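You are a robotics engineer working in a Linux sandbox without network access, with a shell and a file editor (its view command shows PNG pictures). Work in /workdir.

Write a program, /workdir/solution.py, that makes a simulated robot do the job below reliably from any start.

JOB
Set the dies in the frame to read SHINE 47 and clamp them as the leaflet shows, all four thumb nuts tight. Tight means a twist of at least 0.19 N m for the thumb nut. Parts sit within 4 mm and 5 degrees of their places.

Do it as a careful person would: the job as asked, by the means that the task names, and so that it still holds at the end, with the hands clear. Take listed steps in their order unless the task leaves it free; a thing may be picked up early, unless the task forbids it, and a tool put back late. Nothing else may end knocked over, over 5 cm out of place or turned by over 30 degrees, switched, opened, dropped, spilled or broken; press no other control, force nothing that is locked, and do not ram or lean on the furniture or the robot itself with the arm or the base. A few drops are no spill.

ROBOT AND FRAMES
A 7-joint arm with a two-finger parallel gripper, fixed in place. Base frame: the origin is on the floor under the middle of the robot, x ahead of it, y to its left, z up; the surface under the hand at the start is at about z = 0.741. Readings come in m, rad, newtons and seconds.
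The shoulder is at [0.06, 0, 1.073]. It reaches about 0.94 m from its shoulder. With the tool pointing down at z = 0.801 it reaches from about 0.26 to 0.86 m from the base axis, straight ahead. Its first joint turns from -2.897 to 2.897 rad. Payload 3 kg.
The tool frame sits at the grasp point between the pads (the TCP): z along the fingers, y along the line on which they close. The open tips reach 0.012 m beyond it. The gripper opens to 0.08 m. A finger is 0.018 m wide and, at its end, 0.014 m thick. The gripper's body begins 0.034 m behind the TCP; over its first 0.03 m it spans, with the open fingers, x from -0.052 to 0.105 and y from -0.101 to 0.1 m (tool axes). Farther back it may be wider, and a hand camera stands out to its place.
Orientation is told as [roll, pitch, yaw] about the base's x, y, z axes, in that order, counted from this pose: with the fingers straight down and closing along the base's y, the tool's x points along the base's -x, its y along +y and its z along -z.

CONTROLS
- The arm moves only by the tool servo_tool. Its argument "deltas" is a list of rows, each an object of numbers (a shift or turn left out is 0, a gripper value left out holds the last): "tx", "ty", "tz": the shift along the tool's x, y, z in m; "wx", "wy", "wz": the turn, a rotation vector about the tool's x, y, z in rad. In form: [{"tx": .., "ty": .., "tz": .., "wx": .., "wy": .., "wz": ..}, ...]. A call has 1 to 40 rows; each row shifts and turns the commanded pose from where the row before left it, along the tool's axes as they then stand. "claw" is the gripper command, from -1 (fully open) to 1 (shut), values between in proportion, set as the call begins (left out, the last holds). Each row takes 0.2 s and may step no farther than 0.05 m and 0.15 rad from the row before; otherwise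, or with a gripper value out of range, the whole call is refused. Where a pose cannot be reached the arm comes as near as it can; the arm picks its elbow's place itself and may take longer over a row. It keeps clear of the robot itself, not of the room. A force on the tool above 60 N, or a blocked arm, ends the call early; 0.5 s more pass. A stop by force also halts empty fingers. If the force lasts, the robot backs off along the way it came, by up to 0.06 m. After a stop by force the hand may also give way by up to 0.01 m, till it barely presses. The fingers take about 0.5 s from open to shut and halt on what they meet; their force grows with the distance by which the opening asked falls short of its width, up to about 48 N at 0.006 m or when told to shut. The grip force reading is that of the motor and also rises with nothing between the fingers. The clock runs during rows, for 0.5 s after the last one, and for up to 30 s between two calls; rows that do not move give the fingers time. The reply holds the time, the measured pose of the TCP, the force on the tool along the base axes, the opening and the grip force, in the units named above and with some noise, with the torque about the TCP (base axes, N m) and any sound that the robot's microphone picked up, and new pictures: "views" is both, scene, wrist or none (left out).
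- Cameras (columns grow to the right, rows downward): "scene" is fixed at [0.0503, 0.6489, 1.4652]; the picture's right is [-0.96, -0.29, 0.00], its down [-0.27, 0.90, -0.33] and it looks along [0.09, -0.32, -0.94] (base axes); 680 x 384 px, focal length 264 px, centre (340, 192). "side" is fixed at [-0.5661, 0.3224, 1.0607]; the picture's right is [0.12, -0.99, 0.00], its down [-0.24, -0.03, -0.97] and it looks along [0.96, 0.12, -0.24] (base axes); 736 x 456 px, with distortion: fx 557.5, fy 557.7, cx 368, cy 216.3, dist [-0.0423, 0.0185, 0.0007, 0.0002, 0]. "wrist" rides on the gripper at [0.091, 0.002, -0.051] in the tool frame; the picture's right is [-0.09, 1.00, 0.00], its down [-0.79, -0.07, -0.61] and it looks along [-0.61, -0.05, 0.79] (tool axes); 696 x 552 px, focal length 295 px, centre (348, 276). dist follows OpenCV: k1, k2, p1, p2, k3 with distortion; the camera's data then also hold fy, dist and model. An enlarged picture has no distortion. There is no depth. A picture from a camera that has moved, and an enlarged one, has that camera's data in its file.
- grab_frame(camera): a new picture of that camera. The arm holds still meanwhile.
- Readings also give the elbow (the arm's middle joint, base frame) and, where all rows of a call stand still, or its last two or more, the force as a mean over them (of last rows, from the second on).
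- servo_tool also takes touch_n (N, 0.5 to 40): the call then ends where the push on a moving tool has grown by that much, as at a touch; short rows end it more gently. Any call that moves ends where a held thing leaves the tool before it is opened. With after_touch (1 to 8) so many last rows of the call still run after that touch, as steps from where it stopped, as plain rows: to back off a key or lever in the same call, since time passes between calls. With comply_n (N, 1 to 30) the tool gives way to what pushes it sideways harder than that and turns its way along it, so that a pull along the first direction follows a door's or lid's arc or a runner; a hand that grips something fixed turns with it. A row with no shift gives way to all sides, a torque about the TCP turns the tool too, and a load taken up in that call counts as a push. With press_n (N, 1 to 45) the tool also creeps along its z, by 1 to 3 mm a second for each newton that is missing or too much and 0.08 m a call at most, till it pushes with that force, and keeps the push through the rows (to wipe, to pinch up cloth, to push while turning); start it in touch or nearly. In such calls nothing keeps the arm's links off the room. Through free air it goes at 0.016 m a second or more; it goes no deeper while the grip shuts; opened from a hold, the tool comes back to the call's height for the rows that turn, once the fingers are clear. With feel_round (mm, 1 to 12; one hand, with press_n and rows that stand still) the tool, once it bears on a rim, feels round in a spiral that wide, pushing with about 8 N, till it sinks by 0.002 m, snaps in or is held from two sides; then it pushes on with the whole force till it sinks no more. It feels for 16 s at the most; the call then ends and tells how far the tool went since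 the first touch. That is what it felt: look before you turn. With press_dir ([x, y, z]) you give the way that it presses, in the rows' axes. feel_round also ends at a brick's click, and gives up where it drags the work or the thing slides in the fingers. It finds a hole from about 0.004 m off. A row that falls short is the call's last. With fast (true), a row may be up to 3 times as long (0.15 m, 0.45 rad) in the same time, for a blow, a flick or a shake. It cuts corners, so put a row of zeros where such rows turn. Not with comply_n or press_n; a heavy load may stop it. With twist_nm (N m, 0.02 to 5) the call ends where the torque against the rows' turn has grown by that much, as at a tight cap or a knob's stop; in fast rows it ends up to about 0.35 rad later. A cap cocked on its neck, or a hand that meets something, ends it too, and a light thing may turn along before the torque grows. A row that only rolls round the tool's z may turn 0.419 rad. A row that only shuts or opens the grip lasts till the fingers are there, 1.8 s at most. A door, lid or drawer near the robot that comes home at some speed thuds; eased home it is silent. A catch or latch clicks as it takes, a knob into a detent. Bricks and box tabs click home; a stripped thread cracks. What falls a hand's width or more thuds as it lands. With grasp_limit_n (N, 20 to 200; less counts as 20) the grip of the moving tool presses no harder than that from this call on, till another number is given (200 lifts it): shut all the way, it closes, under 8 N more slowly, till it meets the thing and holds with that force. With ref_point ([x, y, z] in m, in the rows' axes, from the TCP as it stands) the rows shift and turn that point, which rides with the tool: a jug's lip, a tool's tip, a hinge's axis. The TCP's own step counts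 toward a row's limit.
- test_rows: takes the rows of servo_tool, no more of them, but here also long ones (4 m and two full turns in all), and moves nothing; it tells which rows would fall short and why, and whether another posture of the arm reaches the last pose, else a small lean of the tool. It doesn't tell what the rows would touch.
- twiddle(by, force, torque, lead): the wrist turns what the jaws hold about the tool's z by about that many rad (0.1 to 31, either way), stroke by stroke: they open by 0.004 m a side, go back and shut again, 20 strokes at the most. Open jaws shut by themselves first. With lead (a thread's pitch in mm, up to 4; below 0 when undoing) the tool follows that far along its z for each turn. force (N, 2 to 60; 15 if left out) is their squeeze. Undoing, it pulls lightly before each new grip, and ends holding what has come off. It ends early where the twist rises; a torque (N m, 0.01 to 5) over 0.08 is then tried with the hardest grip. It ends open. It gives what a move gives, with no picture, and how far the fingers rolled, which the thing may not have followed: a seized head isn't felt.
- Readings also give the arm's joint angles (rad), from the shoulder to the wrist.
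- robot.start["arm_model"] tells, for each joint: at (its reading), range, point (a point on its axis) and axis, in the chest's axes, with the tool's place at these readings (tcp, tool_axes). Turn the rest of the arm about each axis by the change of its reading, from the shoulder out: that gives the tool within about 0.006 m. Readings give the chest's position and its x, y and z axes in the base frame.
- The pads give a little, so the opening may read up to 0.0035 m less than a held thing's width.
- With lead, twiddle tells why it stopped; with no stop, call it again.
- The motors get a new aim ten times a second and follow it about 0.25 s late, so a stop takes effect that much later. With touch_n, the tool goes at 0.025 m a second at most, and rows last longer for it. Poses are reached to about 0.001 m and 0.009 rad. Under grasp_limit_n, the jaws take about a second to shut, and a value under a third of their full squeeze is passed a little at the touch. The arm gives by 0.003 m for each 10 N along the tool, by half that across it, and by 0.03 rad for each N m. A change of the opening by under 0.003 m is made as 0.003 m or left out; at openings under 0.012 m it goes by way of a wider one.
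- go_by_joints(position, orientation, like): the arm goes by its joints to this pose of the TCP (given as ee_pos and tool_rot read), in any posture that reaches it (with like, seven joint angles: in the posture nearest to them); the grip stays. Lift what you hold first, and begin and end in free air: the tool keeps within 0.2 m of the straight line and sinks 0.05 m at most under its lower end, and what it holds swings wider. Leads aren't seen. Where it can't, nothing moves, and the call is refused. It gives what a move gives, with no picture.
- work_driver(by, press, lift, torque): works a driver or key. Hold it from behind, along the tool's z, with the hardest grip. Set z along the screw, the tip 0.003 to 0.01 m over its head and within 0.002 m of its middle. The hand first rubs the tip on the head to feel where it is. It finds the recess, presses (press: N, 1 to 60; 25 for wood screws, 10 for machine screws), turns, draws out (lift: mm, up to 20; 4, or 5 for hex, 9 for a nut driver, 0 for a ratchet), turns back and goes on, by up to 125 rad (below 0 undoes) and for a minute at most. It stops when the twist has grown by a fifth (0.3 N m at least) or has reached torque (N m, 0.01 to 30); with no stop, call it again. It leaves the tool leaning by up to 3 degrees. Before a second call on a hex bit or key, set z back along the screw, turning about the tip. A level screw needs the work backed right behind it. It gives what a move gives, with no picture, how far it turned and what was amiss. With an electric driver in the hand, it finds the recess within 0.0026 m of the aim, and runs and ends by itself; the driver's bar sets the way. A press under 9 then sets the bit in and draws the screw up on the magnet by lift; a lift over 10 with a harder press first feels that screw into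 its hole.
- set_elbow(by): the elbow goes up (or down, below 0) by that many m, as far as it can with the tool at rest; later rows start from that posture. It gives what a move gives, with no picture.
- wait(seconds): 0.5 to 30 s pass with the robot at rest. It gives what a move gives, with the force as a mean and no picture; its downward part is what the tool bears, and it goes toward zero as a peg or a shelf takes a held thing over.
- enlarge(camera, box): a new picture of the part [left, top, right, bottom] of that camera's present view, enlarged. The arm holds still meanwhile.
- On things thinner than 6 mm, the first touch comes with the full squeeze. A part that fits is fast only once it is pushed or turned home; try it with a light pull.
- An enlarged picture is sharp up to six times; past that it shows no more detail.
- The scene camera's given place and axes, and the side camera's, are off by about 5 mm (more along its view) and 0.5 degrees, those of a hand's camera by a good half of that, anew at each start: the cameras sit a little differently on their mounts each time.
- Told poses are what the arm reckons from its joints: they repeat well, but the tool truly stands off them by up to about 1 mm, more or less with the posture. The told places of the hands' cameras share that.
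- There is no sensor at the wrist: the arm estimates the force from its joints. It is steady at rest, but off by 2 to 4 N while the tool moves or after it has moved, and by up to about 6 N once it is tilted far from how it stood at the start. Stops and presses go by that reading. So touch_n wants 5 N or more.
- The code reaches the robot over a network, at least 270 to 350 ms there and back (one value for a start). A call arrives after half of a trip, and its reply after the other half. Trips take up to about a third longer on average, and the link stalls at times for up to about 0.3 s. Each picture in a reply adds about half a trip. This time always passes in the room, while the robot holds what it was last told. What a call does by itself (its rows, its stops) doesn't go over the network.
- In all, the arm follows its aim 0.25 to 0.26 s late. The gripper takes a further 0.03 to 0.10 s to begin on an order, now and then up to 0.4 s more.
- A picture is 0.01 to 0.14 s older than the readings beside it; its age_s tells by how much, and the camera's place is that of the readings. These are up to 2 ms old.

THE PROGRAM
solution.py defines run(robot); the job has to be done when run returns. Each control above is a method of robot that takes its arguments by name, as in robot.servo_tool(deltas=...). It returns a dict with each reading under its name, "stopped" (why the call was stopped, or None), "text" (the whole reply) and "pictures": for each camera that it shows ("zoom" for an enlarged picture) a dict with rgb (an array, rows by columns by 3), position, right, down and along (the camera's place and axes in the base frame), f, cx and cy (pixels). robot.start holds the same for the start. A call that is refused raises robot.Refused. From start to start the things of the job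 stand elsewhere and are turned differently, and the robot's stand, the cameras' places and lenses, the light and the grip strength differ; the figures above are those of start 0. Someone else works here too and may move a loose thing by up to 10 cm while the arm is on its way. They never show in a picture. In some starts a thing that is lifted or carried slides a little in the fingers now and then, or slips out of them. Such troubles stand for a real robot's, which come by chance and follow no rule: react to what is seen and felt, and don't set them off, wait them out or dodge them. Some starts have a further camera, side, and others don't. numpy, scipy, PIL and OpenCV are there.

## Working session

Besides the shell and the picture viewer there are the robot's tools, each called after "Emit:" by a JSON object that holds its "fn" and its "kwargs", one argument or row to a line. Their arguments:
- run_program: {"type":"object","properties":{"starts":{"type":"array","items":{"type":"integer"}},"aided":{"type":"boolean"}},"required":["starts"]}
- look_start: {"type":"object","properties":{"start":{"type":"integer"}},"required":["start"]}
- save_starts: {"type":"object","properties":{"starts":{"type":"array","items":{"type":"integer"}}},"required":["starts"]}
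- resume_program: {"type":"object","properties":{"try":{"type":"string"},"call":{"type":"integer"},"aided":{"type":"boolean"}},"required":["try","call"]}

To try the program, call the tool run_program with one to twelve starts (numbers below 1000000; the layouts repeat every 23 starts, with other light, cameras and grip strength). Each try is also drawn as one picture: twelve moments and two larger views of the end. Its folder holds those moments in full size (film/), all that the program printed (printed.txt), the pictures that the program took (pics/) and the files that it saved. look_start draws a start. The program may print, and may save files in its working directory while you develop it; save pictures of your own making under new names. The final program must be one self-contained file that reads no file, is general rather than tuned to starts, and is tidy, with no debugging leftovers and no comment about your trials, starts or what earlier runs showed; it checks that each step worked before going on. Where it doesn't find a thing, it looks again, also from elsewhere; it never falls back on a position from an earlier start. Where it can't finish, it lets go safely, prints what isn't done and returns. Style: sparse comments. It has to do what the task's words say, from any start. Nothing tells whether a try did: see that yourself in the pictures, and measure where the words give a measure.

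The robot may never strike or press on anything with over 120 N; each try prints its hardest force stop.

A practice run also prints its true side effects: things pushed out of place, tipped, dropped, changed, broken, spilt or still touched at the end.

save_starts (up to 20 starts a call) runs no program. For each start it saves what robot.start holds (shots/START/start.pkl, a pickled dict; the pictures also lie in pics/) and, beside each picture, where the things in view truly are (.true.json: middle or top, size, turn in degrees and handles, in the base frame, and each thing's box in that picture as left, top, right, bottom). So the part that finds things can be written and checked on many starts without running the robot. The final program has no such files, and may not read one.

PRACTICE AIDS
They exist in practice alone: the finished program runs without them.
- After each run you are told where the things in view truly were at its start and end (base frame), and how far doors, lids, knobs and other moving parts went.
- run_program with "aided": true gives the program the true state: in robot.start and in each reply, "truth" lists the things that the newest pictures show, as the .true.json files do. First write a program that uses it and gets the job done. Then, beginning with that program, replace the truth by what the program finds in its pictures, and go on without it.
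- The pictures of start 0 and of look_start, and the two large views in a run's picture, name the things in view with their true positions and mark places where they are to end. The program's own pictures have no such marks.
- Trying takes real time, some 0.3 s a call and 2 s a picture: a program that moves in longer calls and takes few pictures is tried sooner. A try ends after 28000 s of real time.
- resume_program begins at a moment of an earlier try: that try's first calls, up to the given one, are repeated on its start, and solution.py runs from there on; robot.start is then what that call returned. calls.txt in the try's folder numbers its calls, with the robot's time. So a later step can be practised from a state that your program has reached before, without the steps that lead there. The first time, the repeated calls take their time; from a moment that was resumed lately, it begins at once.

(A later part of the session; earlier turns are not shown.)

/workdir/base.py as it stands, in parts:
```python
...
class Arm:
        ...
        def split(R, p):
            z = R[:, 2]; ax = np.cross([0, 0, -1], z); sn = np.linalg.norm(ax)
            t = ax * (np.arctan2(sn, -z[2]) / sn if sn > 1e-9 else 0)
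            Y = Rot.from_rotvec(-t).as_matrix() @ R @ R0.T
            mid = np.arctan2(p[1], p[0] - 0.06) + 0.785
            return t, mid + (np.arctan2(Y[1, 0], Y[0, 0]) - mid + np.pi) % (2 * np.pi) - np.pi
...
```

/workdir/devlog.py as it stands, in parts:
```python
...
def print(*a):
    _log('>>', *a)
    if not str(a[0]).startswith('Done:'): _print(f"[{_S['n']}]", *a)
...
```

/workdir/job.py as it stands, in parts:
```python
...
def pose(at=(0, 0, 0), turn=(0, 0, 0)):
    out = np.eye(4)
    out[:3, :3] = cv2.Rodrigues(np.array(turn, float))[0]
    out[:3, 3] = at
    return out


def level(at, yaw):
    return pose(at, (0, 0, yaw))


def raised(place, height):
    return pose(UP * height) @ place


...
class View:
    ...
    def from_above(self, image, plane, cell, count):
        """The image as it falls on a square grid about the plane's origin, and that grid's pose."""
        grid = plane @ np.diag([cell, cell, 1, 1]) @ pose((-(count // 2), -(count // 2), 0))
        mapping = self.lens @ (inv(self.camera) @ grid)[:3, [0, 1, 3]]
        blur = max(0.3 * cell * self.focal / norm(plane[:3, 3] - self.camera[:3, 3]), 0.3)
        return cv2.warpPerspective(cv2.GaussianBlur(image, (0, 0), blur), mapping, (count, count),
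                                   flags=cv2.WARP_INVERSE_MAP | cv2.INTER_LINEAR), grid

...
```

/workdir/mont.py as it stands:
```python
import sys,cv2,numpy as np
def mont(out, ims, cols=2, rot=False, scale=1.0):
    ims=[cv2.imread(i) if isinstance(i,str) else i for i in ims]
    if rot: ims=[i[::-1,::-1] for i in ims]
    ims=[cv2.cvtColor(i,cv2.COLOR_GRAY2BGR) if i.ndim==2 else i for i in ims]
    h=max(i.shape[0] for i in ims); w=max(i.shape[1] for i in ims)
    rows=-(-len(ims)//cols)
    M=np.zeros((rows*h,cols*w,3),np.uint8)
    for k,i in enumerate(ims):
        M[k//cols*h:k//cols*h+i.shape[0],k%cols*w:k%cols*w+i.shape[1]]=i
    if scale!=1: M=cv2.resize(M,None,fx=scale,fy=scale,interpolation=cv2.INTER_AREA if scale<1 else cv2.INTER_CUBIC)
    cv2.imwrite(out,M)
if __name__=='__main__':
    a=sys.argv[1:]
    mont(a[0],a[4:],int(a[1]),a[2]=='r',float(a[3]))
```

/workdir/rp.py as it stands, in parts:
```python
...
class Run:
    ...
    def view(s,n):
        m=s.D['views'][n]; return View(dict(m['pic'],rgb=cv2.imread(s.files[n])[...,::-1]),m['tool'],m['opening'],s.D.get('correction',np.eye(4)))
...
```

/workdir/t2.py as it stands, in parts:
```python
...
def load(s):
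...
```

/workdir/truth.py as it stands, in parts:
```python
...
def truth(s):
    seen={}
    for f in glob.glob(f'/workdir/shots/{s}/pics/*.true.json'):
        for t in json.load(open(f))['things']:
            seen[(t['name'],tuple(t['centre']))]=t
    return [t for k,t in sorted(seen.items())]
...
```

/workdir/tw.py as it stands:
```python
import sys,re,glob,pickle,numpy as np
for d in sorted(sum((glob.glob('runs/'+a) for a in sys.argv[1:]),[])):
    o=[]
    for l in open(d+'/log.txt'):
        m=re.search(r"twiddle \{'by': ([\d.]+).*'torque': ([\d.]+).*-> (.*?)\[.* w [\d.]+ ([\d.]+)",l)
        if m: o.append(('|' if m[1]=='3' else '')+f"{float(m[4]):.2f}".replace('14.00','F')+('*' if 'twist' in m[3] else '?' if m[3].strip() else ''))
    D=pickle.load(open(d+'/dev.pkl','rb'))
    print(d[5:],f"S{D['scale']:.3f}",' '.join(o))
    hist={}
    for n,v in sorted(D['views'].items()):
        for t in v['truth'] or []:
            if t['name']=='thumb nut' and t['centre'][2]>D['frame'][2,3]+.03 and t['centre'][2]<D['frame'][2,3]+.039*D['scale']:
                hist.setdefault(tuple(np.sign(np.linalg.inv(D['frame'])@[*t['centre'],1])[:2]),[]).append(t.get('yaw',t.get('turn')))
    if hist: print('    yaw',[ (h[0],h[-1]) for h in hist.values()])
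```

Emit:
{"fn": "run_program", "kwargs": {
  "starts": [32,35,40,41,43,44,34,42]
}}

```text
start 32: the program ran to its end; ended at 1460 s after 415 calls; force stops 0; side effects: none; picture: runs/029_start32/film.png
truly, at the start (base frame, m): letter s die middle [0.456, 0.766, 0.745], turned -62.0 degrees; letter h die middle [0.573, 0.098, 0.745], turned 53.0 degrees; letter i die middle [0.635, 0.205, 0.745], turned -50.0 degrees; letter n die middle [0.793, 0.295, 0.745], turned 48.0 degrees; letter e die middle [0.492, 0.568, 0.745], turned 30.0 degrees; die spacer middle [0.513, 0.204, 0.745], turned -138.0 degrees; figure four die middle [0.627, 0.496, 0.745], turned -24.0 degrees; figure seven die middle [0.315, 0.577, 0.745], turned 147.0 degrees; clamp bar middle [0.353, 0.371, 0.739], turned -41.0 degrees; clamp bar middle [0.458, 0.359, 0.739], turned -44.0 degrees; thumb nut middle [0.662, 0.459, 0.743], turned 175.0 degrees; thumb nut middle [0.507, 0.64, 0.743], turned 146.0 degrees; thumb nut middle [0.694, 0.373, 0.743], turned 130.0 degrees; thumb nut middle [0.657, 0.308, 0.743], turned -48.0 degrees; figure one die middle [0.685, 0.121, 0.745], turned -82.0 degrees
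truly, at the end (base frame, m): letter s die middle [0.43, 0.503, 0.753], turned -47.0 degrees; letter h die middle [0.453, 0.478, 0.753], turned 133.0 degrees; letter i die middle [0.476, 0.453, 0.753], turned -47.0 degrees; letter n die middle [0.498, 0.428, 0.753], turned 133.0 degrees; letter e die middle [0.521, 0.404, 0.753], turned -47.0 degrees; die spacer middle [0.541, 0.383, 0.753], turned -47.0 degrees; figure four die middle [0.56, 0.363, 0.753], turned -47.0 degrees; figure seven die middle [0.583, 0.338, 0.753], turned -47.0 degrees; clamp bar middle [0.537, 0.449, 0.755], turned -47.0 degrees; clamp bar middle [0.475, 0.391, 0.755], turned -47.0 degrees; thumb nut middle [0.44, 0.554, 0.769], turned -138.0 degrees; thumb nut middle [0.572, 0.286, 0.769], turned -177.0 degrees; thumb nut middle [0.635, 0.344, 0.769], turned 178.0 degrees; thumb nut middle [0.378, 0.497, 0.769], turned -34.0 degrees; leaflet middle [0.735, 0.641, 0.859], turned -41.0 degrees; figure one die middle [0.685, 0.121, 0.745], turned -82.0 degrees

start 35: the program ran to its end; ended at 1338 s after 407 calls; force stops 0; side effects: none; picture: runs/029_start35/film.png
truly, at the start (base frame, m): letter s die middle [0.575, 0.414, 0.748], turned 8.0 degrees; letter h die middle [0.057, 0.485, 0.748], turned 98.0 degrees; letter i die middle [0.098, 0.355, 0.748], turned -70.0 degrees; letter n die middle [0.654, 0.415, 0.748], turned 100.0 degrees; letter e die middle [0.69, 0.576, 0.748], turned 67.0 degrees; die spacer middle [0.621, 0.34, 0.748], turned 86.0 degrees; figure four die middle [0.1, 0.635, 0.748], turned 62.0 degrees; figure seven die middle [-0.095, 0.63, 0.748], turned -26.0 degrees; clamp bar middle [0.393, 0.315, 0.742], turned 5.0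 degrees; clamp bar middle [0.37, 0.397, 0.742], turned 14.0 degrees; thumb nut middle [0.208, 0.678, 0.746], turned 23.0 degrees; thumb nut middle [0.454, 0.637, 0.746], turned -7.0 degrees; thumb nut middle [0.131, 0.471, 0.746], turned 65.0 degrees; thumb nut middle [0.544, 0.633, 0.746], turned 170.0 degrees; letter f die middle [-0.038, 0.377, 0.748], turned 24.0 degrees
truly, at the end (base frame, m): letter s die middle [0.238, 0.501, 0.756], turned -176.0 degrees; letter h die middle [0.273, 0.503, 0.756], turned -176.0 degrees; letter i die middle [0.308, 0.505, 0.756], turned 4.0 degrees; letter n die middle [0.343, 0.508, 0.756], turned -176.0 degrees; letter e die middle [0.378, 0.51, 0.756], turned 4.0 degrees; die spacer middle [0.407, 0.511, 0.756], turned -176.0 degrees; figure four die middle [0.436, 0.514, 0.756], turned 4.0 degrees; figure seven die middle [0.471, 0.516, 0.756], turned 4.0 degrees; clamp bar middle [0.351, 0.552, 0.759], turned 4.0 degrees; clamp bar middle [0.358, 0.465, 0.759], turned 4.0 degrees; thumb nut middle [0.507, 0.474, 0.773], turned 36.0 degrees; thumb nut middle [0.501, 0.563, 0.773], turned 1.0 degrees; thumb nut middle [0.203, 0.543, 0.773], turned 75.0 degrees; thumb nut middle [0.209, 0.454, 0.773], turned -152.0 degrees; leaflet middle [0.364, 0.838, 0.875], turned 2.0 degrees
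[198] spacer: the fingers met something on their way down; trying again

start 40: the program ran to its end; ended at 1398 s after 376 calls; force stops 0; side effects: none; picture: runs/029_start40/film.png
truly, at the start (base frame, m): letter s die middle [0.679, 0.408, 0.747], turned 144.0 degrees; letter h die middle [0.056, 0.609, 0.747], turned -31.0 degrees; letter i die middle [0.252, 0.671, 0.747], turned 42.0 degrees; letter n die middle [0.137, 0.804, 0.747], turned -117.0 degrees; letter e die middle [0.001, 0.5, 0.747], turned -10.0 degrees; die spacer middle [0.49, 0.372, 0.747], turned 36.0 degrees; figure four die middle [0.468, 0.264, 0.747], turned 123.0 degrees; figure seven die middle [0.38, 0.187, 0.747], turned 54.0 degrees; clamp bar middle [0.197, 0.356, 0.741], turned -45.0 degrees; clamp bar middle [0.262, 0.39, 0.741], turned -39.0 degrees; thumb nut middle [0.111, 0.751, 0.745], turned -101.0 degrees; thumb nut middle [0.084, 0.71, 0.745], turned -137.0 degrees; thumb nut middle [0.32, 0.549, 0.745], turned 117.0 degrees; thumb nut middle [0.392, 0.552, 0.745], turned -84.0 degrees; leaflet middle [0.537, 0.655, 0.87], turned -38.0 degrees; figure one die middle [0.541, 0.143, 0.747], turned 10.0 degrees
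truly, at the end (base frame, m): letter s die middle [0.172, 0.559, 0.756], turned -39.0 degrees; letter h die middle [0.2, 0.536, 0.756], turned -39.0 degrees; letter i die middle [0.229, 0.513, 0.756], turned 141.0 degrees; letter n die middle [0.258, 0.49, 0.756], turned -39.0 degrees; letter e die middle [0.286, 0.467, 0.756], turned -39.0 degrees; die spacer middle [0.31, 0.447, 0.756], turned 141.0 degrees; figure four die middle [0.334, 0.428, 0.756], turned -39.0 degrees; figure seven die middle [0.363, 0.405, 0.756], turned -39.0 degrees; clamp bar middle [0.296, 0.518, 0.759], turned -39.0 degrees; clamp bar middle [0.238, 0.446, 0.759], turned -39.0 degrees; thumb nut middle [0.361, 0.348, 0.773], turned -163.0 degrees; thumb nut middle [0.419, 0.42, 0.773], turned -179.0 degrees; thumb nut middle [0.174, 0.616, 0.773], turned 139.0 degrees; thumb nut middle [0.116, 0.544, 0.773], turned -33.0 degrees; leaflet middle [0.537, 0.655, 0.87], turned -38.0 degrees

start 41: the program ran to its end; ended at 1395 s after 402 calls; force stops 0; side effects: none; picture: runs/029_start41/film.png
truly, at the start (base frame, m): letter s die middle [0.378, 0.717, 0.748], turned -125.0 degrees; letter h die middle [-0.055, 0.741, 0.748], turned -5.0 degrees; letter i die middle [0.36, 0.468, 0.748], turned 65.0 degrees; letter n die middle [0.566, 0.501, 0.748], turned -16.0 degrees; letter e die middle [0.101, 0.71, 0.748], turned -69.0 degrees; die spacer middle [0.037, 0.52, 0.748], turned 2.0 degrees; figure four die middle [0.534, 0.663, 0.748], turned 176.0 degrees; figure seven die middle [0.615, 0.604, 0.748], turned -63.0 degrees; clamp bar middle [0.053, 0.404, 0.743], turned -5.0 degrees; clamp bar middle [0.497, 0.394, 0.743], turned -7.0 degrees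; thumb nut middle [0.226, 0.489, 0.746], turned -107.0 degrees; thumb nut middle [0.242, 0.438, 0.746], turned 153.0 degrees; thumb nut middle [0.074, 0.624, 0.746], turned -125.0 degrees; thumb nut middle [0.231, 0.669, 0.746], turned 101.0 degrees; letter f die middle [-0.036, 0.536, 0.748], turned 26.0 degrees
truly, at the end (base frame, m): letter s die middle [0.199, 0.596, 0.757], turned -4.0 degrees; letter h die middle [0.234, 0.594, 0.757], turned -4.0 degrees; letter i die middle [0.269, 0.591, 0.757], turned 176.0 degrees; letter n die middle [0.304, 0.589, 0.757], turned -4.0 degrees; letter e die middle [0.339, 0.587, 0.757], turned -4.0 degrees; die spacer middle [0.368, 0.585, 0.757], turned -4.0 degrees; figure four die middle [0.398, 0.583, 0.757], turned -4.0 degrees; figure seven die middle [0.433, 0.581, 0.757], turned -4.0 degrees; clamp bar middle [0.318, 0.632, 0.759], turned -4.0 degrees; clamp bar middle [0.314, 0.544, 0.759], turned -4.0 degrees; thumb nut middle [0.468, 0.623, 0.773], turned 28.0 degrees; thumb nut middle [0.462, 0.534, 0.773], turned -97.0 degrees; thumb nut middle [0.169, 0.643, 0.773], turned 20.0 degrees; thumb nut middle [0.163, 0.554, 0.773], turned -94.0 degrees; leaflet middle [0.279, 0.923, 0.871], turned -9.0 degrees; letter f die middle [-0.036, 0.536, 0.748], turned 26.0 degrees
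[51] S: the S is not where it was expected; trying again

start 43: the program ran to its end; ended at 1526 s after 406 calls; force stops 0; side effects: none; picture: runs/029_start43/film.png
truly, at the start (base frame, m): letter s die middle [0.642, 0.006, 0.743], turned 126.0 degrees; letter h die middle [0.635, 0.279, 0.743], turned 19.0 degrees; letter i die middle [0.237, 0.399, 0.743], turned -49.0 degrees; letter n die middle [0.416, 0.594, 0.743], turned -66.0 degrees; letter e die middle [0.855, 0.149, 0.743], turned 111.0 degrees; die spacer middle [0.742, 0.126, 0.743], turned 127.0 degrees; figure four die middle [0.331, 0.26, 0.743], turned -41.0 degrees; figure seven die middle [0.357, 0.65, 0.743], turned 110.0 degrees; clamp bar middle [0.48, 0.048, 0.738], turned 122.0 degrees; clamp bar middle [0.434, 0.256, 0.738], turned -45.0 degrees; thumb nut middle [0.461, 0.534, 0.741], turned 28.0 degrees; thumb nut middle [0.355, 0.464, 0.741], turned -76.0 degrees; thumb nut middle [0.653, 0.391, 0.741], turned -22.0 degrees; thumb nut middle [0.538, 0.369, 0.741], turned 163.0 degrees; letter f die middle [0.204, 0.551, 0.743], turned 9.0 degrees
truly, at the end (base frame, m): letter s die middle [0.44, 0.378, 0.752], turned 130.0 degrees; letter h die middle [0.461, 0.35, 0.752], turned 130.0 degrees; letter i die middle [0.484, 0.324, 0.752], turned -50.0 degrees; letter n die middle [0.506, 0.297, 0.752], turned -50.0 degrees; letter e die middle [0.528, 0.27, 0.752], turned -50.0 degrees; die spacer middle [0.546, 0.248, 0.752], turned 129.0 degrees; figure four die middle [0.565, 0.225, 0.752], turned -51.0 degrees; figure seven die middle [0.588, 0.199, 0.752], turned -50.0 degrees; clamp bar middle [0.547, 0.316, 0.754], turned 130.0 degrees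; clamp bar middle [0.48, 0.26, 0.754], turned -51.0 degrees; thumb nut middle [0.453, 0.43, 0.768], turned 17.0 degrees; thumb nut middle [0.642, 0.201, 0.768], turned -105.0 degrees; thumb nut middle [0.385, 0.374, 0.768], turned 35.0 degrees; thumb nut middle [0.574, 0.145, 0.768], turned -167.0 degrees; leaflet middle [0.803, 0.463, 0.872], turned -47.0 degrees; figure one die middle [0.739, -0.02, 0.743], turned -17.0 degrees

start 44: the program ran to its end; ended at 1295 s after 372 calls; force stops 0; side effects: none; picture: runs/029_start44/film.png
truly, at the start (base frame, m): letter s die middle [0.223, 0.782, 0.741], turned 105.0 degrees; letter h die middle [0.139, 0.67, 0.741], turned 106.0 degrees; letter i die middle [0.103, 0.539, 0.741], turned 63.0 degrees; letter n die middle [0.562, 0.243, 0.741], turned -136.0 degrees; letter e die middle [0.464, 0.205, 0.741], turned -22.0 degrees; die spacer middle [0.718, 0.442, 0.741], turned 141.0 degrees; figure four die middle [-0.013, 0.536, 0.741], turned 44.0 degrees; figure seven die middle [0.725, 0.27, 0.741], turned -67.0 degrees; clamp bar middle [0.227, 0.322, 0.735], turned 138.0 degrees; clamp bar middle [0.327, 0.361, 0.735], turned -48.0 degrees; thumb nut middle [0.495, 0.458, 0.739], turned -132.0 degrees; thumb nut middle [0.461, 0.53, 0.739], turned -41.0 degrees; thumb nut middle [0.307, 0.608, 0.739], turned 1.0 degrees; thumb nut middle [0.491, 0.138, 0.739], turned -130.0 degrees; letter f die middle [0.0, 0.642, 0.741], turned 15.0 degrees
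truly, at the end (base frame, m): letter s die middle [0.274, 0.521, 0.749], turned 141.0 degrees; letter h die middle [0.301, 0.5, 0.749], turned 141.0 degrees; letter i die middle [0.327, 0.48, 0.749], turned 141.0 degrees; letter n die middle [0.353, 0.458, 0.749], turned -39.0 degrees; letter e die middle [0.379, 0.437, 0.749], turned -39.0 degrees; die spacer middle [0.401, 0.421, 0.749], turned 141.0 degrees; figure four die middle [0.423, 0.402, 0.749], turned -39.0 degrees; figure seven die middle [0.45, 0.381, 0.749], turned -39.0 degrees; clamp bar middle [0.388, 0.484, 0.751], turned 141.0 degrees; clamp bar middle [0.336, 0.418, 0.751], turned -39.0 degrees; thumb nut middle [0.224, 0.507, 0.765], turned 102.0 degrees; thumb nut middle [0.276, 0.574, 0.765], turned 159.0 degrees; thumb nut middle [0.448, 0.329, 0.765], turned -121.0 degrees; thumb nut middle [0.501, 0.395, 0.765], turned 72.0 degrees; leaflet middle [0.534, 0.7, 0.86], turned -34.0 degrees
[84] I: the I slipped out; trying again

start 34: the program ran to its end; ended at 1383 s after 380 calls; force stops 0; side effects: none; picture: runs/029_start34/film.png
truly, at the start (base frame, m): letter s die middle [0.543, 0.357, 0.758], turned 109.0 degrees; letter h die middle [0.112, 0.659, 0.758], turned -44.0 degrees; letter i die middle [0.022, 0.602, 0.758], turned -3.0 degrees; letter n die middle [0.159, 0.736, 0.758], turned 37.0 degrees; letter e die middle [0.344, 0.219, 0.758], turned -57.0 degrees; die spacer middle [0.391, 0.151, 0.758], turned -42.0 degrees; figure four die middle [0.607, 0.137, 0.758], turned 94.0 degrees; figure seven die middle [0.245, 0.741, 0.758], turned 69.0 degrees; clamp bar middle [0.196, 0.357, 0.752], turned -49.0 degrees; clamp bar middle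 [0.214, 0.411, 0.752], turned -48.0 degrees; thumb nut middle [0.448, 0.602, 0.756], turned 60.0 degrees; thumb nut middle [0.501, 0.511, 0.756], turned 92.0 degrees; thumb nut middle [0.282, 0.625, 0.756], turned 117.0 degrees; thumb nut middle [0.427, 0.494, 0.756], turned 67.0 degrees; figure one die middle [0.495, 0.074, 0.758], turned -65.0 degrees
truly, at the end (base frame, m): letter s die middle [0.231, 0.546, 0.766], turned 130.0 degrees; letter h die middle [0.253, 0.52, 0.766], turned -50.0 degrees; letter i die middle [0.276, 0.493, 0.766], turned -50.0 degrees; letter n die middle [0.297, 0.466, 0.766], turned -50.0 degrees; letter e die middle [0.32, 0.439, 0.766], turned -50.0 degrees; die spacer middle [0.339, 0.417, 0.766], turned -50.0 degrees; figure four die middle [0.358, 0.395, 0.766], turned -50.0 degrees; figure seven die middle [0.38, 0.368, 0.766], turned -50.0 degrees; clamp bar middle [0.271, 0.429, 0.769], turned -50.0 degrees; clamp bar middle [0.34, 0.485, 0.769], turned -50.0 degrees; thumb nut middle [0.177, 0.543, 0.783], turned 169.0 degrees; thumb nut middle [0.367, 0.315, 0.783], turned 167.0 degrees; thumb nut middle [0.434, 0.371, 0.783], turned 166.0 degrees; thumb nut middle [0.244, 0.599, 0.783], turned 122.0 degrees; leaflet middle [0.517, 0.719, 0.873], turned -47.0 degrees; letter f die middle [0.062, 0.707, 0.758], turned -41.0 degrees
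[95] N: the N is not where it was expected; trying again
[142] 4: the 4 slipped out; trying again

start 42: the program ran to its end; ended at 1557 s after 431 calls; force stops 0; side effects: none; picture: runs/029_start42/film.png
truly, at the start (base frame, m): letter s die middle [0.618, 0.455, 0.76], turned -34.0 degrees; letter h die middle [0.301, 0.788, 0.76], turned -96.0 degrees; letter i die middle [0.599, 0.558, 0.76], turned -31.0 degrees; letter n die middle [0.201, 0.64, 0.76], turned 124.0 degrees; letter e die middle [0.712, 0.526, 0.76], turned 139.0 degrees; die spacer middle [0.136, 0.605, 0.76], turned -174.0 degrees; figure four die middle [0.203, 0.721, 0.76], turned -41.0 degrees; figure seven die middle [0.582, 0.267, 0.76], turned 152.0 degrees; clamp bar middle [0.373, 0.377, 0.755], turned 132.0 degrees; clamp bar middle [0.384, 0.453, 0.755], turned -40.0 degrees; thumb nut middle [0.448, 0.657, 0.758], turned -143.0 degrees; thumb nut middle [0.409, 0.764, 0.758], turned 174.0 degrees; thumb nut middle [0.698, 0.33, 0.758], turned -11.0 degrees; thumb nut middle [0.567, 0.654, 0.758], turned 96.0 degrees; figure one die middle [0.722, 0.242, 0.76], turned -62.0 degrees
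truly, at the end (base frame, m): letter s die middle [0.345, 0.622, 0.769], turned -41.0 degrees; letter h die middle [0.371, 0.599, 0.769], turned -41.0 degrees; letter i die middle [0.397, 0.577, 0.769], turned -40.0 degrees; letter n die middle [0.423, 0.554, 0.769], turned 140.0 degrees; letter e die middle [0.45, 0.532, 0.769], turned -40.0 degrees; die spacer middle [0.471, 0.514, 0.769], turned 140.0 degrees; figure four die middle [0.493, 0.495, 0.769], turned -41.0 degrees; figure seven die middle [0.519, 0.473, 0.769], turned -41.0 degrees; clamp bar middle [0.404, 0.514, 0.771], turned 139.0 degrees; clamp bar middle [0.46, 0.58, 0.771], turned -41.0 degrees; thumb nut middle [0.349, 0.675, 0.785], turned 26.0 degrees; thumb nut middle [0.515, 0.419, 0.785], turned -51.0 degrees; thumb nut middle [0.571, 0.485, 0.785], turned 155.0 degrees; thumb nut middle [0.293, 0.609, 0.785], turned -96.0 degrees; leaflet middle [0.58, 0.833, 0.883], turned -44.0 degrees
```

```bash
cd /workdir; python3 tw.py '029*' | cut -c1-220; ls runs/029_start32 runs/029_start32/film
```

```text
029_start32 S0.986 F F 8.41* F F 8.73* F F 8.57* F F 8.69* |0.28* |0.23* |0.56* |0.19*
029_start34 S1.020 F F 8.26* F F 8.83* F F 8.43* F F 8.78* |1.10* |0.04* |0.38* |0.21*
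029_start35 S1.029 F F 2.48* F F 2.98* F F 3.04* F F 2.36* |0.21* |0.04* |1.55* |0.04*
029_start40 S1.079 F F 9.62* F F 9.49* F F 8.74* F F 9.44* |0.19* |0.00* |0.19* |0.04*
029_start41 S1.033 F F 6.62* F F 6.89* F F 6.98* F F 6.86* |0.21* |1.19* |0.38* |0.00*
029_start42 S1.007 F F 13.16* F F 13.16* F F 12.97* F F 12.85* |1.06* |0.02* |3.00 |0.04* |0.04*
029_start43 S1.023 F F F 1.34* F F F 1.12* F F F 1.12* F F F 1.12* |0.38* |0.28* |0.04* |0.52*
029_start44 S0.986 F F 5.55* F F 5.43* F F 5.62* F F 5.43* |0.56* |0.04* |0.02* |0.04*
runs/029_start32:
calls.txt
dev.pkl
film
film.png
log.txt
pics
printed.txt
solution.py

runs/029_start32/film:
00_0s.png
01_40s.png
02_93s.png
03_134s.png
04_195s.png
05_274s.png
06_344s.png
07_480s.png
08_795s.png
09_1043s.png
10_1306s.png
11_1460s.png
```

View /workdir/runs/029_start32/film.png

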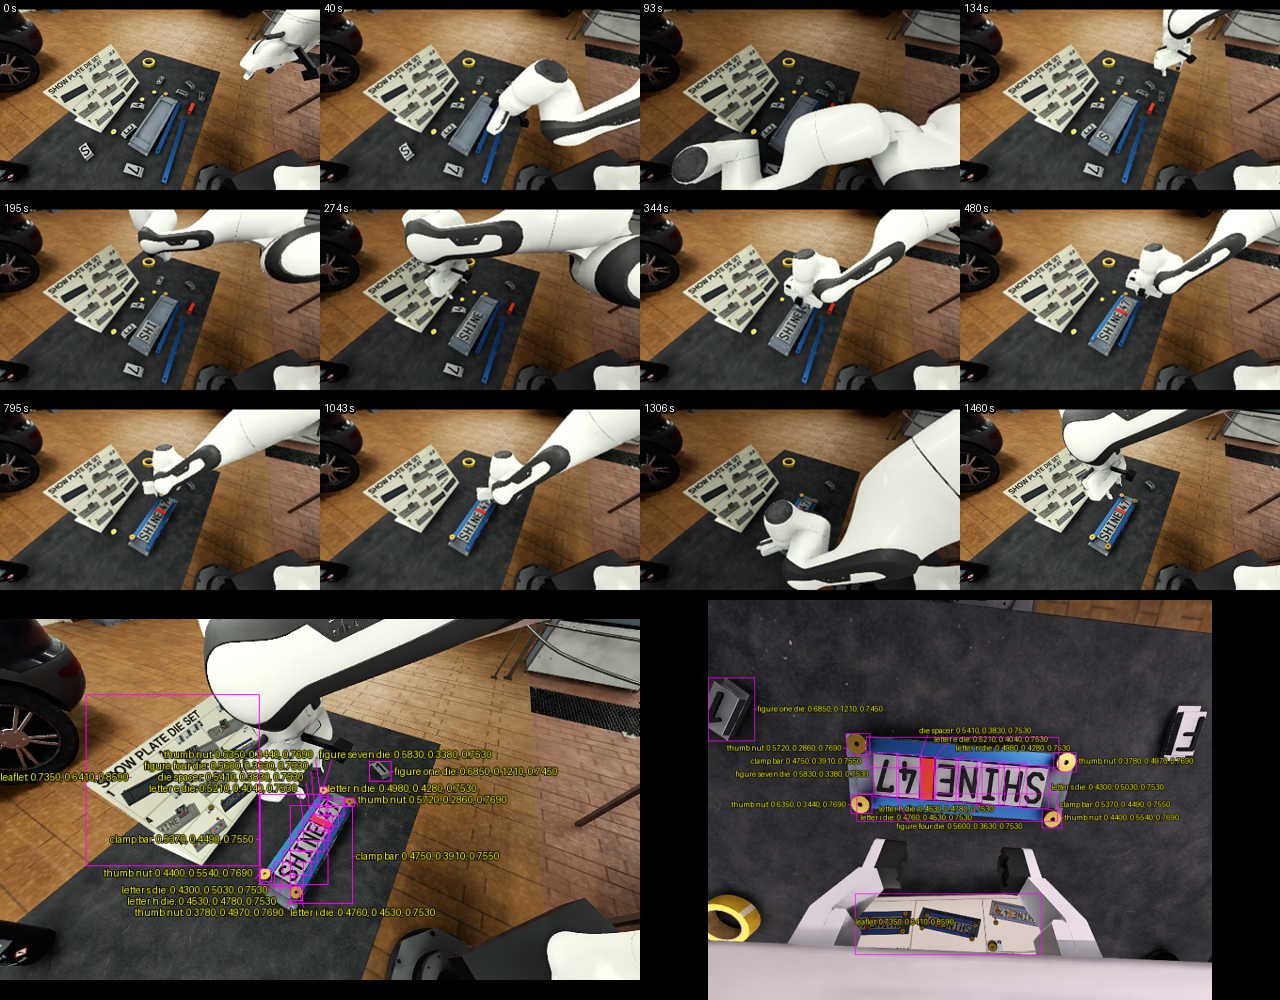

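```bash
cd /workdir; cat rp.py; ls; ls shots | head -30
```

```text
from job import *
import pickle,glob,json,time
from mont import mont
np.set_printoptions(suppress=True,precision=1,linewidth=200)
class Run:
    def __init__(s,name):
        s.dir=glob.glob(f'/workdir/runs/{name}')[0]; s.D=pickle.load(open(s.dir+'/dev.pkl','rb'))
        files=sorted((f for f in glob.glob(s.dir+'/pics/*.png') if '/000_' not in f),key=lambda f:int(f.split('/')[-1].split('_')[0]))
        assert len(files)==len(s.D['views']),(len(files),len(s.D['views']))
        s.files=dict(zip(sorted(s.D['views']),files)); s.fits=s.D['fits']
        if 'frame' in s.D:
            s.frame=s.D['frame']; s.shapes={k:Shape(k,s.D['scale']) for k in (*GLYPHS,'spacer','bar','nut','frame')}
    def view(s,n):
        m=s.D['views'][n]; return View(dict(m['pic'],rgb=cv2.imread(s.files[n])[...,::-1]),m['tool'],m['opening'],s.D.get('correction',np.eye(4)))
    def bench(s,n=None):
        b=Bench.__new__(Bench); b.frame=Part(s.shapes['frame'],s.frame); b.frame.fixed=True; b.shapes=s.shapes; b.height=s.frame[2,3]; b.mm=b.frame.shape.mm
        b.parts=[Part(s.shapes[k],T,q) for k,T,q in s.D['parts0']]
        b.bare=np.unpackbits(s.D['bare'])[:401*401].reshape(401,401)>0; b._map_clutter()
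        if n:
            b.parts=[]
            for k,T,f in [c for c in s.D['scans'] if c[0]>=n][0][3]: b.parts.append(Part(s.shapes[k],T)); b.parts[-1].fixed=f
        return b
    def handler(s,n=None):
        v=s.view(min(s.files))
        class A: mount=inv(v.tool)@v.camera
        return Job(A,s.bench(n))
    def ps(s,T):
        L=inv(s.frame)@T; return f"{L[:3,3]*1e3} yaw {np.degrees(yaw_of(L)):.1f} tilt {np.degrees(tilt_of(L)):.1f}"
def overlay(v,*parts,gamma=.6):
    im=(255*(v.rgb/255)**gamma).astype('u1')[...,::-1].copy()
    for p,c in zip(parts,((0,255,0),(0,0,255),(255,255,0))*9):
        for u in v.outline(p.shape,inv(v.camera)@p.place)[1]: cv2.circle(im,tuple(np.int32(np.rint(u*16))),18,c,-1,cv2.LINE_AA,4)
    return im
base.py
build.sh
dbg.py
dev.py
devlog.py
dieposes.pkl
ed.py
fd.py
frame0.npy
frame1.npy
frame10.npy
frame19.npy
geo1.py
geo2.py
geo3.py
geo4.py
geo5.py
inject.py
job.py
lg.sh
mont.py
pics
rp.py
runs
shots
show.py
solution.py
src
start0
t1.py
t10.py
t11.py
t12.py
t13.py
t14.py
t15.py
t2.py
t3.py
t4.py
t5.py
t6.py
t7.py
t8.py
t9.py
truth.py
tw.py
v
x1.py
x2.py
x3.py
x4.py
0
1
10
11
12
13
14
15
16
17
18
19
2
20
21
22
23
24
3
4
46
47
5
500022
6
69
7
8
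9
```

```bash
cd /workdir && cat truth.py mont.py; ls shots/3/pics; python3 - <<'EOF'
from truth import truth
print([t for t in truth(3) if 'leaf' in t['name']])
EOF
```

```text
import json,glob,pickle,numpy as np
def truth(s):
    seen={}
    for f in glob.glob(f'/workdir/shots/{s}/pics/*.true.json'):
        for t in json.load(open(f))['things']:
            seen[(t['name'],tuple(t['centre']))]=t
    return [t for k,t in sorted(seen.items())]
def start(s): return pickle.load(open(f'/workdir/shots/{s}/start.pkl','rb'))
import sys,cv2,numpy as np
def mont(out, ims, cols=2, rot=False, scale=1.0):
    ims=[cv2.imread(i) if isinstance(i,str) else i for i in ims]
    if rot: ims=[i[::-1,::-1] for i in ims]
    ims=[cv2.cvtColor(i,cv2.COLOR_GRAY2BGR) if i.ndim==2 else i for i in ims]
    h=max(i.shape[0] for i in ims); w=max(i.shape[1] for i in ims)
    rows=-(-len(ims)//cols)
    M=np.zeros((rows*h,cols*w,3),np.uint8)
    for k,i in enumerate(ims):
        M[k//cols*h:k//cols*h+i.shape[0],k%cols*w:k%cols*w+i.shape[1]]=i
    if scale!=1: M=cv2.resize(M,None,fx=scale,fy=scale,interpolation=cv2.INTER_AREA if scale<1 else cv2.INTER_CUBIC)
    cv2.imwrite(out,M)
if __name__=='__main__':
    a=sys.argv[1:]
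    mont(a[0],a[4:],int(a[1]),a[2]=='r',float(a[3]))
000_scene.json
000_scene.png
000_scene.true.json
000_side.json
000_side.png
000_side.true.json
000_wrist.json
000_wrist.png
000_wrist.true.json
[]
```

```bash
cd /workdir && cat > /tmp/lf.py <<'EOF'
from rp import *
L={32:([0.735,0.641,0.859],-41),35:([0.364,0.838,0.875],2),40:([0.537,0.655,0.87],-38),41:([0.279,0.923,0.871],-9),43:([0.803,0.463,0.872],-47),44:([0.534,0.7,0.86],-34),34:([0.517,0.719,0.873],-47),42:([0.58,0.833,0.883],-44)}
ims=[]
for s,(c,y) in L.items():
    d=f'runs/029_start{s}/pics/000_scene'; m=json.load(open(d+'.json')); im=cv2.imread(d+'.png')
    m=m.get('camera',m) if isinstance(m.get('camera'),dict) else m
    C=np.eye(4); C[:3,:3]=np.column_stack([m['right'],m['down'],m['along']]); C[:3,3]=m['position']
    K=np.array([[m['f'],0,m['cx']],[0,m['f'],m['cy']],[0,0,1]])
    P=level(c,np.radians(y))@pose((0,-.04,0),(np.radians(66),0,0))@np.diag([.0011,-.0011,1,1])@pose((-225,-170,0))
    ims.append(cv2.warpPerspective(im,K@(inv(C)@P)[:3,[0,1,3]],(450,340),flags=cv2.WARP_INVERSE_MAP|cv2.INTER_CUBIC))
mont('v/a.png',ims,4)
EOF
PYTHONPATH=/workdir python3 /tmp/lf.py
```

```text
Traceback (most recent call last):
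  File "/tmp/lf.py", line 1, in <module>
    from rp import *
  File "/workdir/rp.py", line 1, in <module>
    from job import *
  File "/workdir/job.py", line 8, in <module>
    import cv2
ModuleNotFoundError: No module named 'cv2'
```

View /workdir/v/a.png

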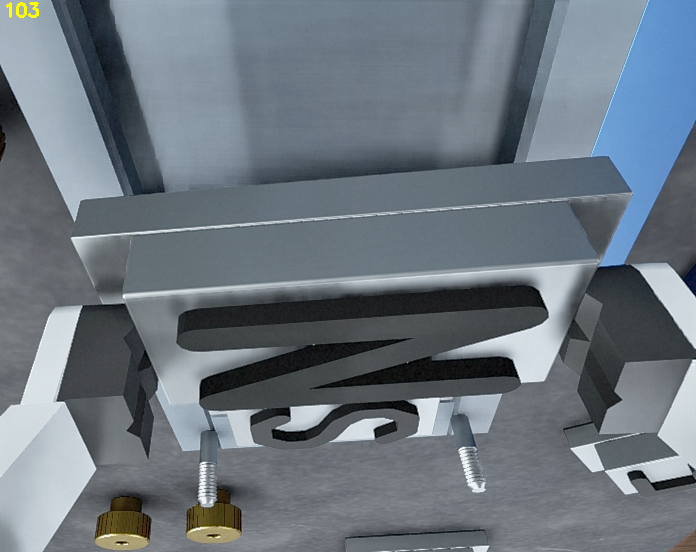

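```bash
cd /workdir && cp /tmp/lf.py lf.py && python3 lf.py
```

```text
(no output)
```

View /workdir/v/a.png

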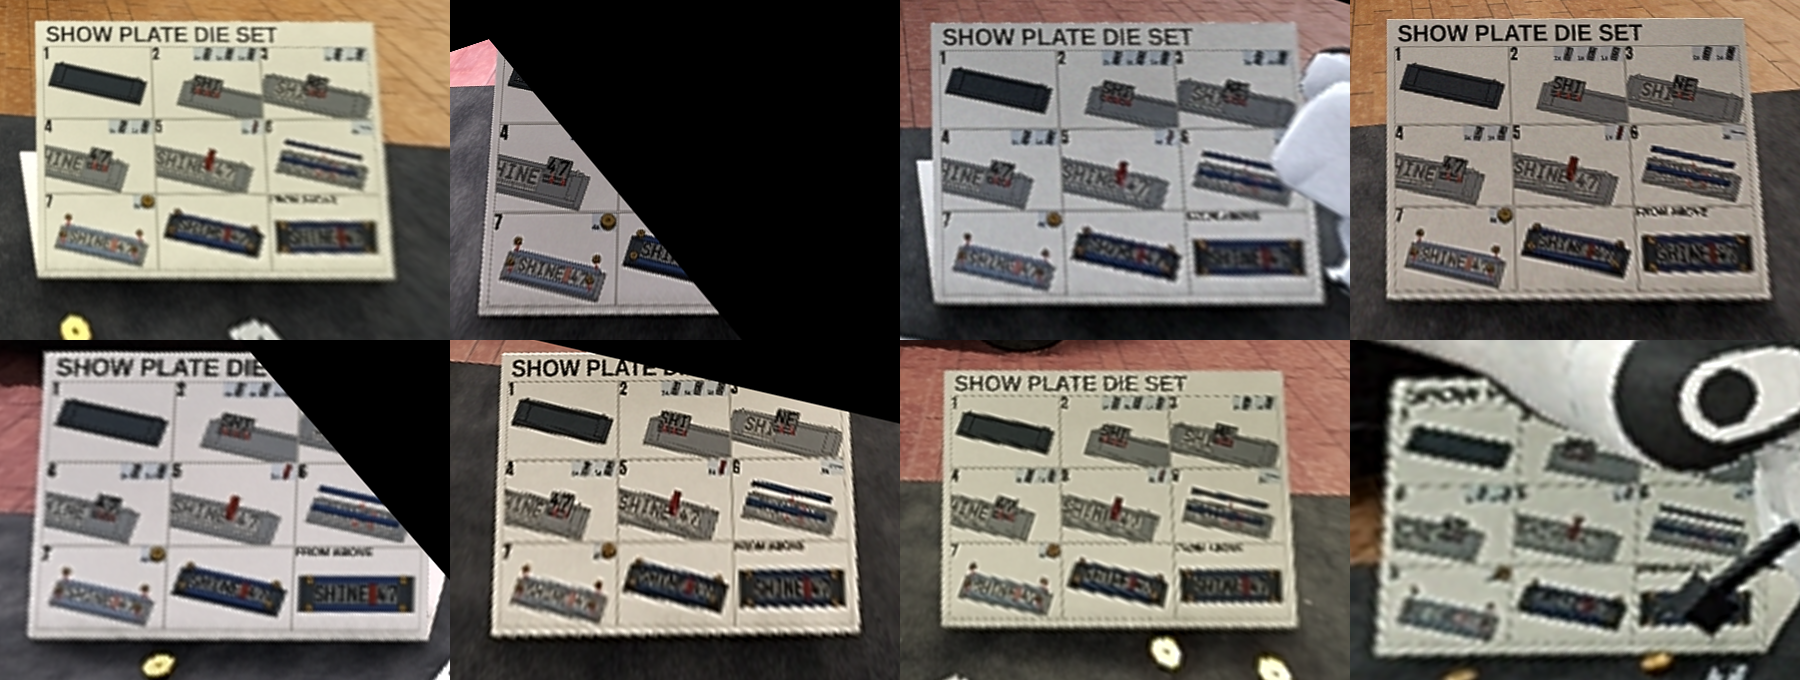

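```bash
cd /workdir && cat > rows.py <<'EOF'
from rp import *
import sys
from collections import Counter
ims=[]
for d in sorted(glob.glob('runs/'+sys.argv[1])):
    r=Run(d.split('/')[1]); n=Counter(f[2] for f in r.fits).most_common(1)[0][0]; v=r.view(n)
    top,_=v.from_above(v.rgb,raised(r.frame,.029*r.D['scale']),.0005*r.D['scale'],641)
    ims.append(np.uint8(np.clip(top,0,255))[::-1][230:410,:,::-1])
mont('v/a.png',ims,2)
EOF
cat > ends.py <<'EOF'
import sys,glob,cv2,pickle,json,numpy as np
from job import *
from mont import mont
ims=[]
for d in sorted(glob.glob('runs/'+sys.argv[1])):
    im=cv2.imread(d+'/film.png')[690:890,770:1170].copy()
    cv2.putText(im,d.split('start')[1],(3,14),0,.5,(0,255,255)); ims.append(im)
mont('v/b.png',ims,4)
EOF
python3 rows.py '029*'; python3 ends.py '029*'
```

```text
(no output)
```

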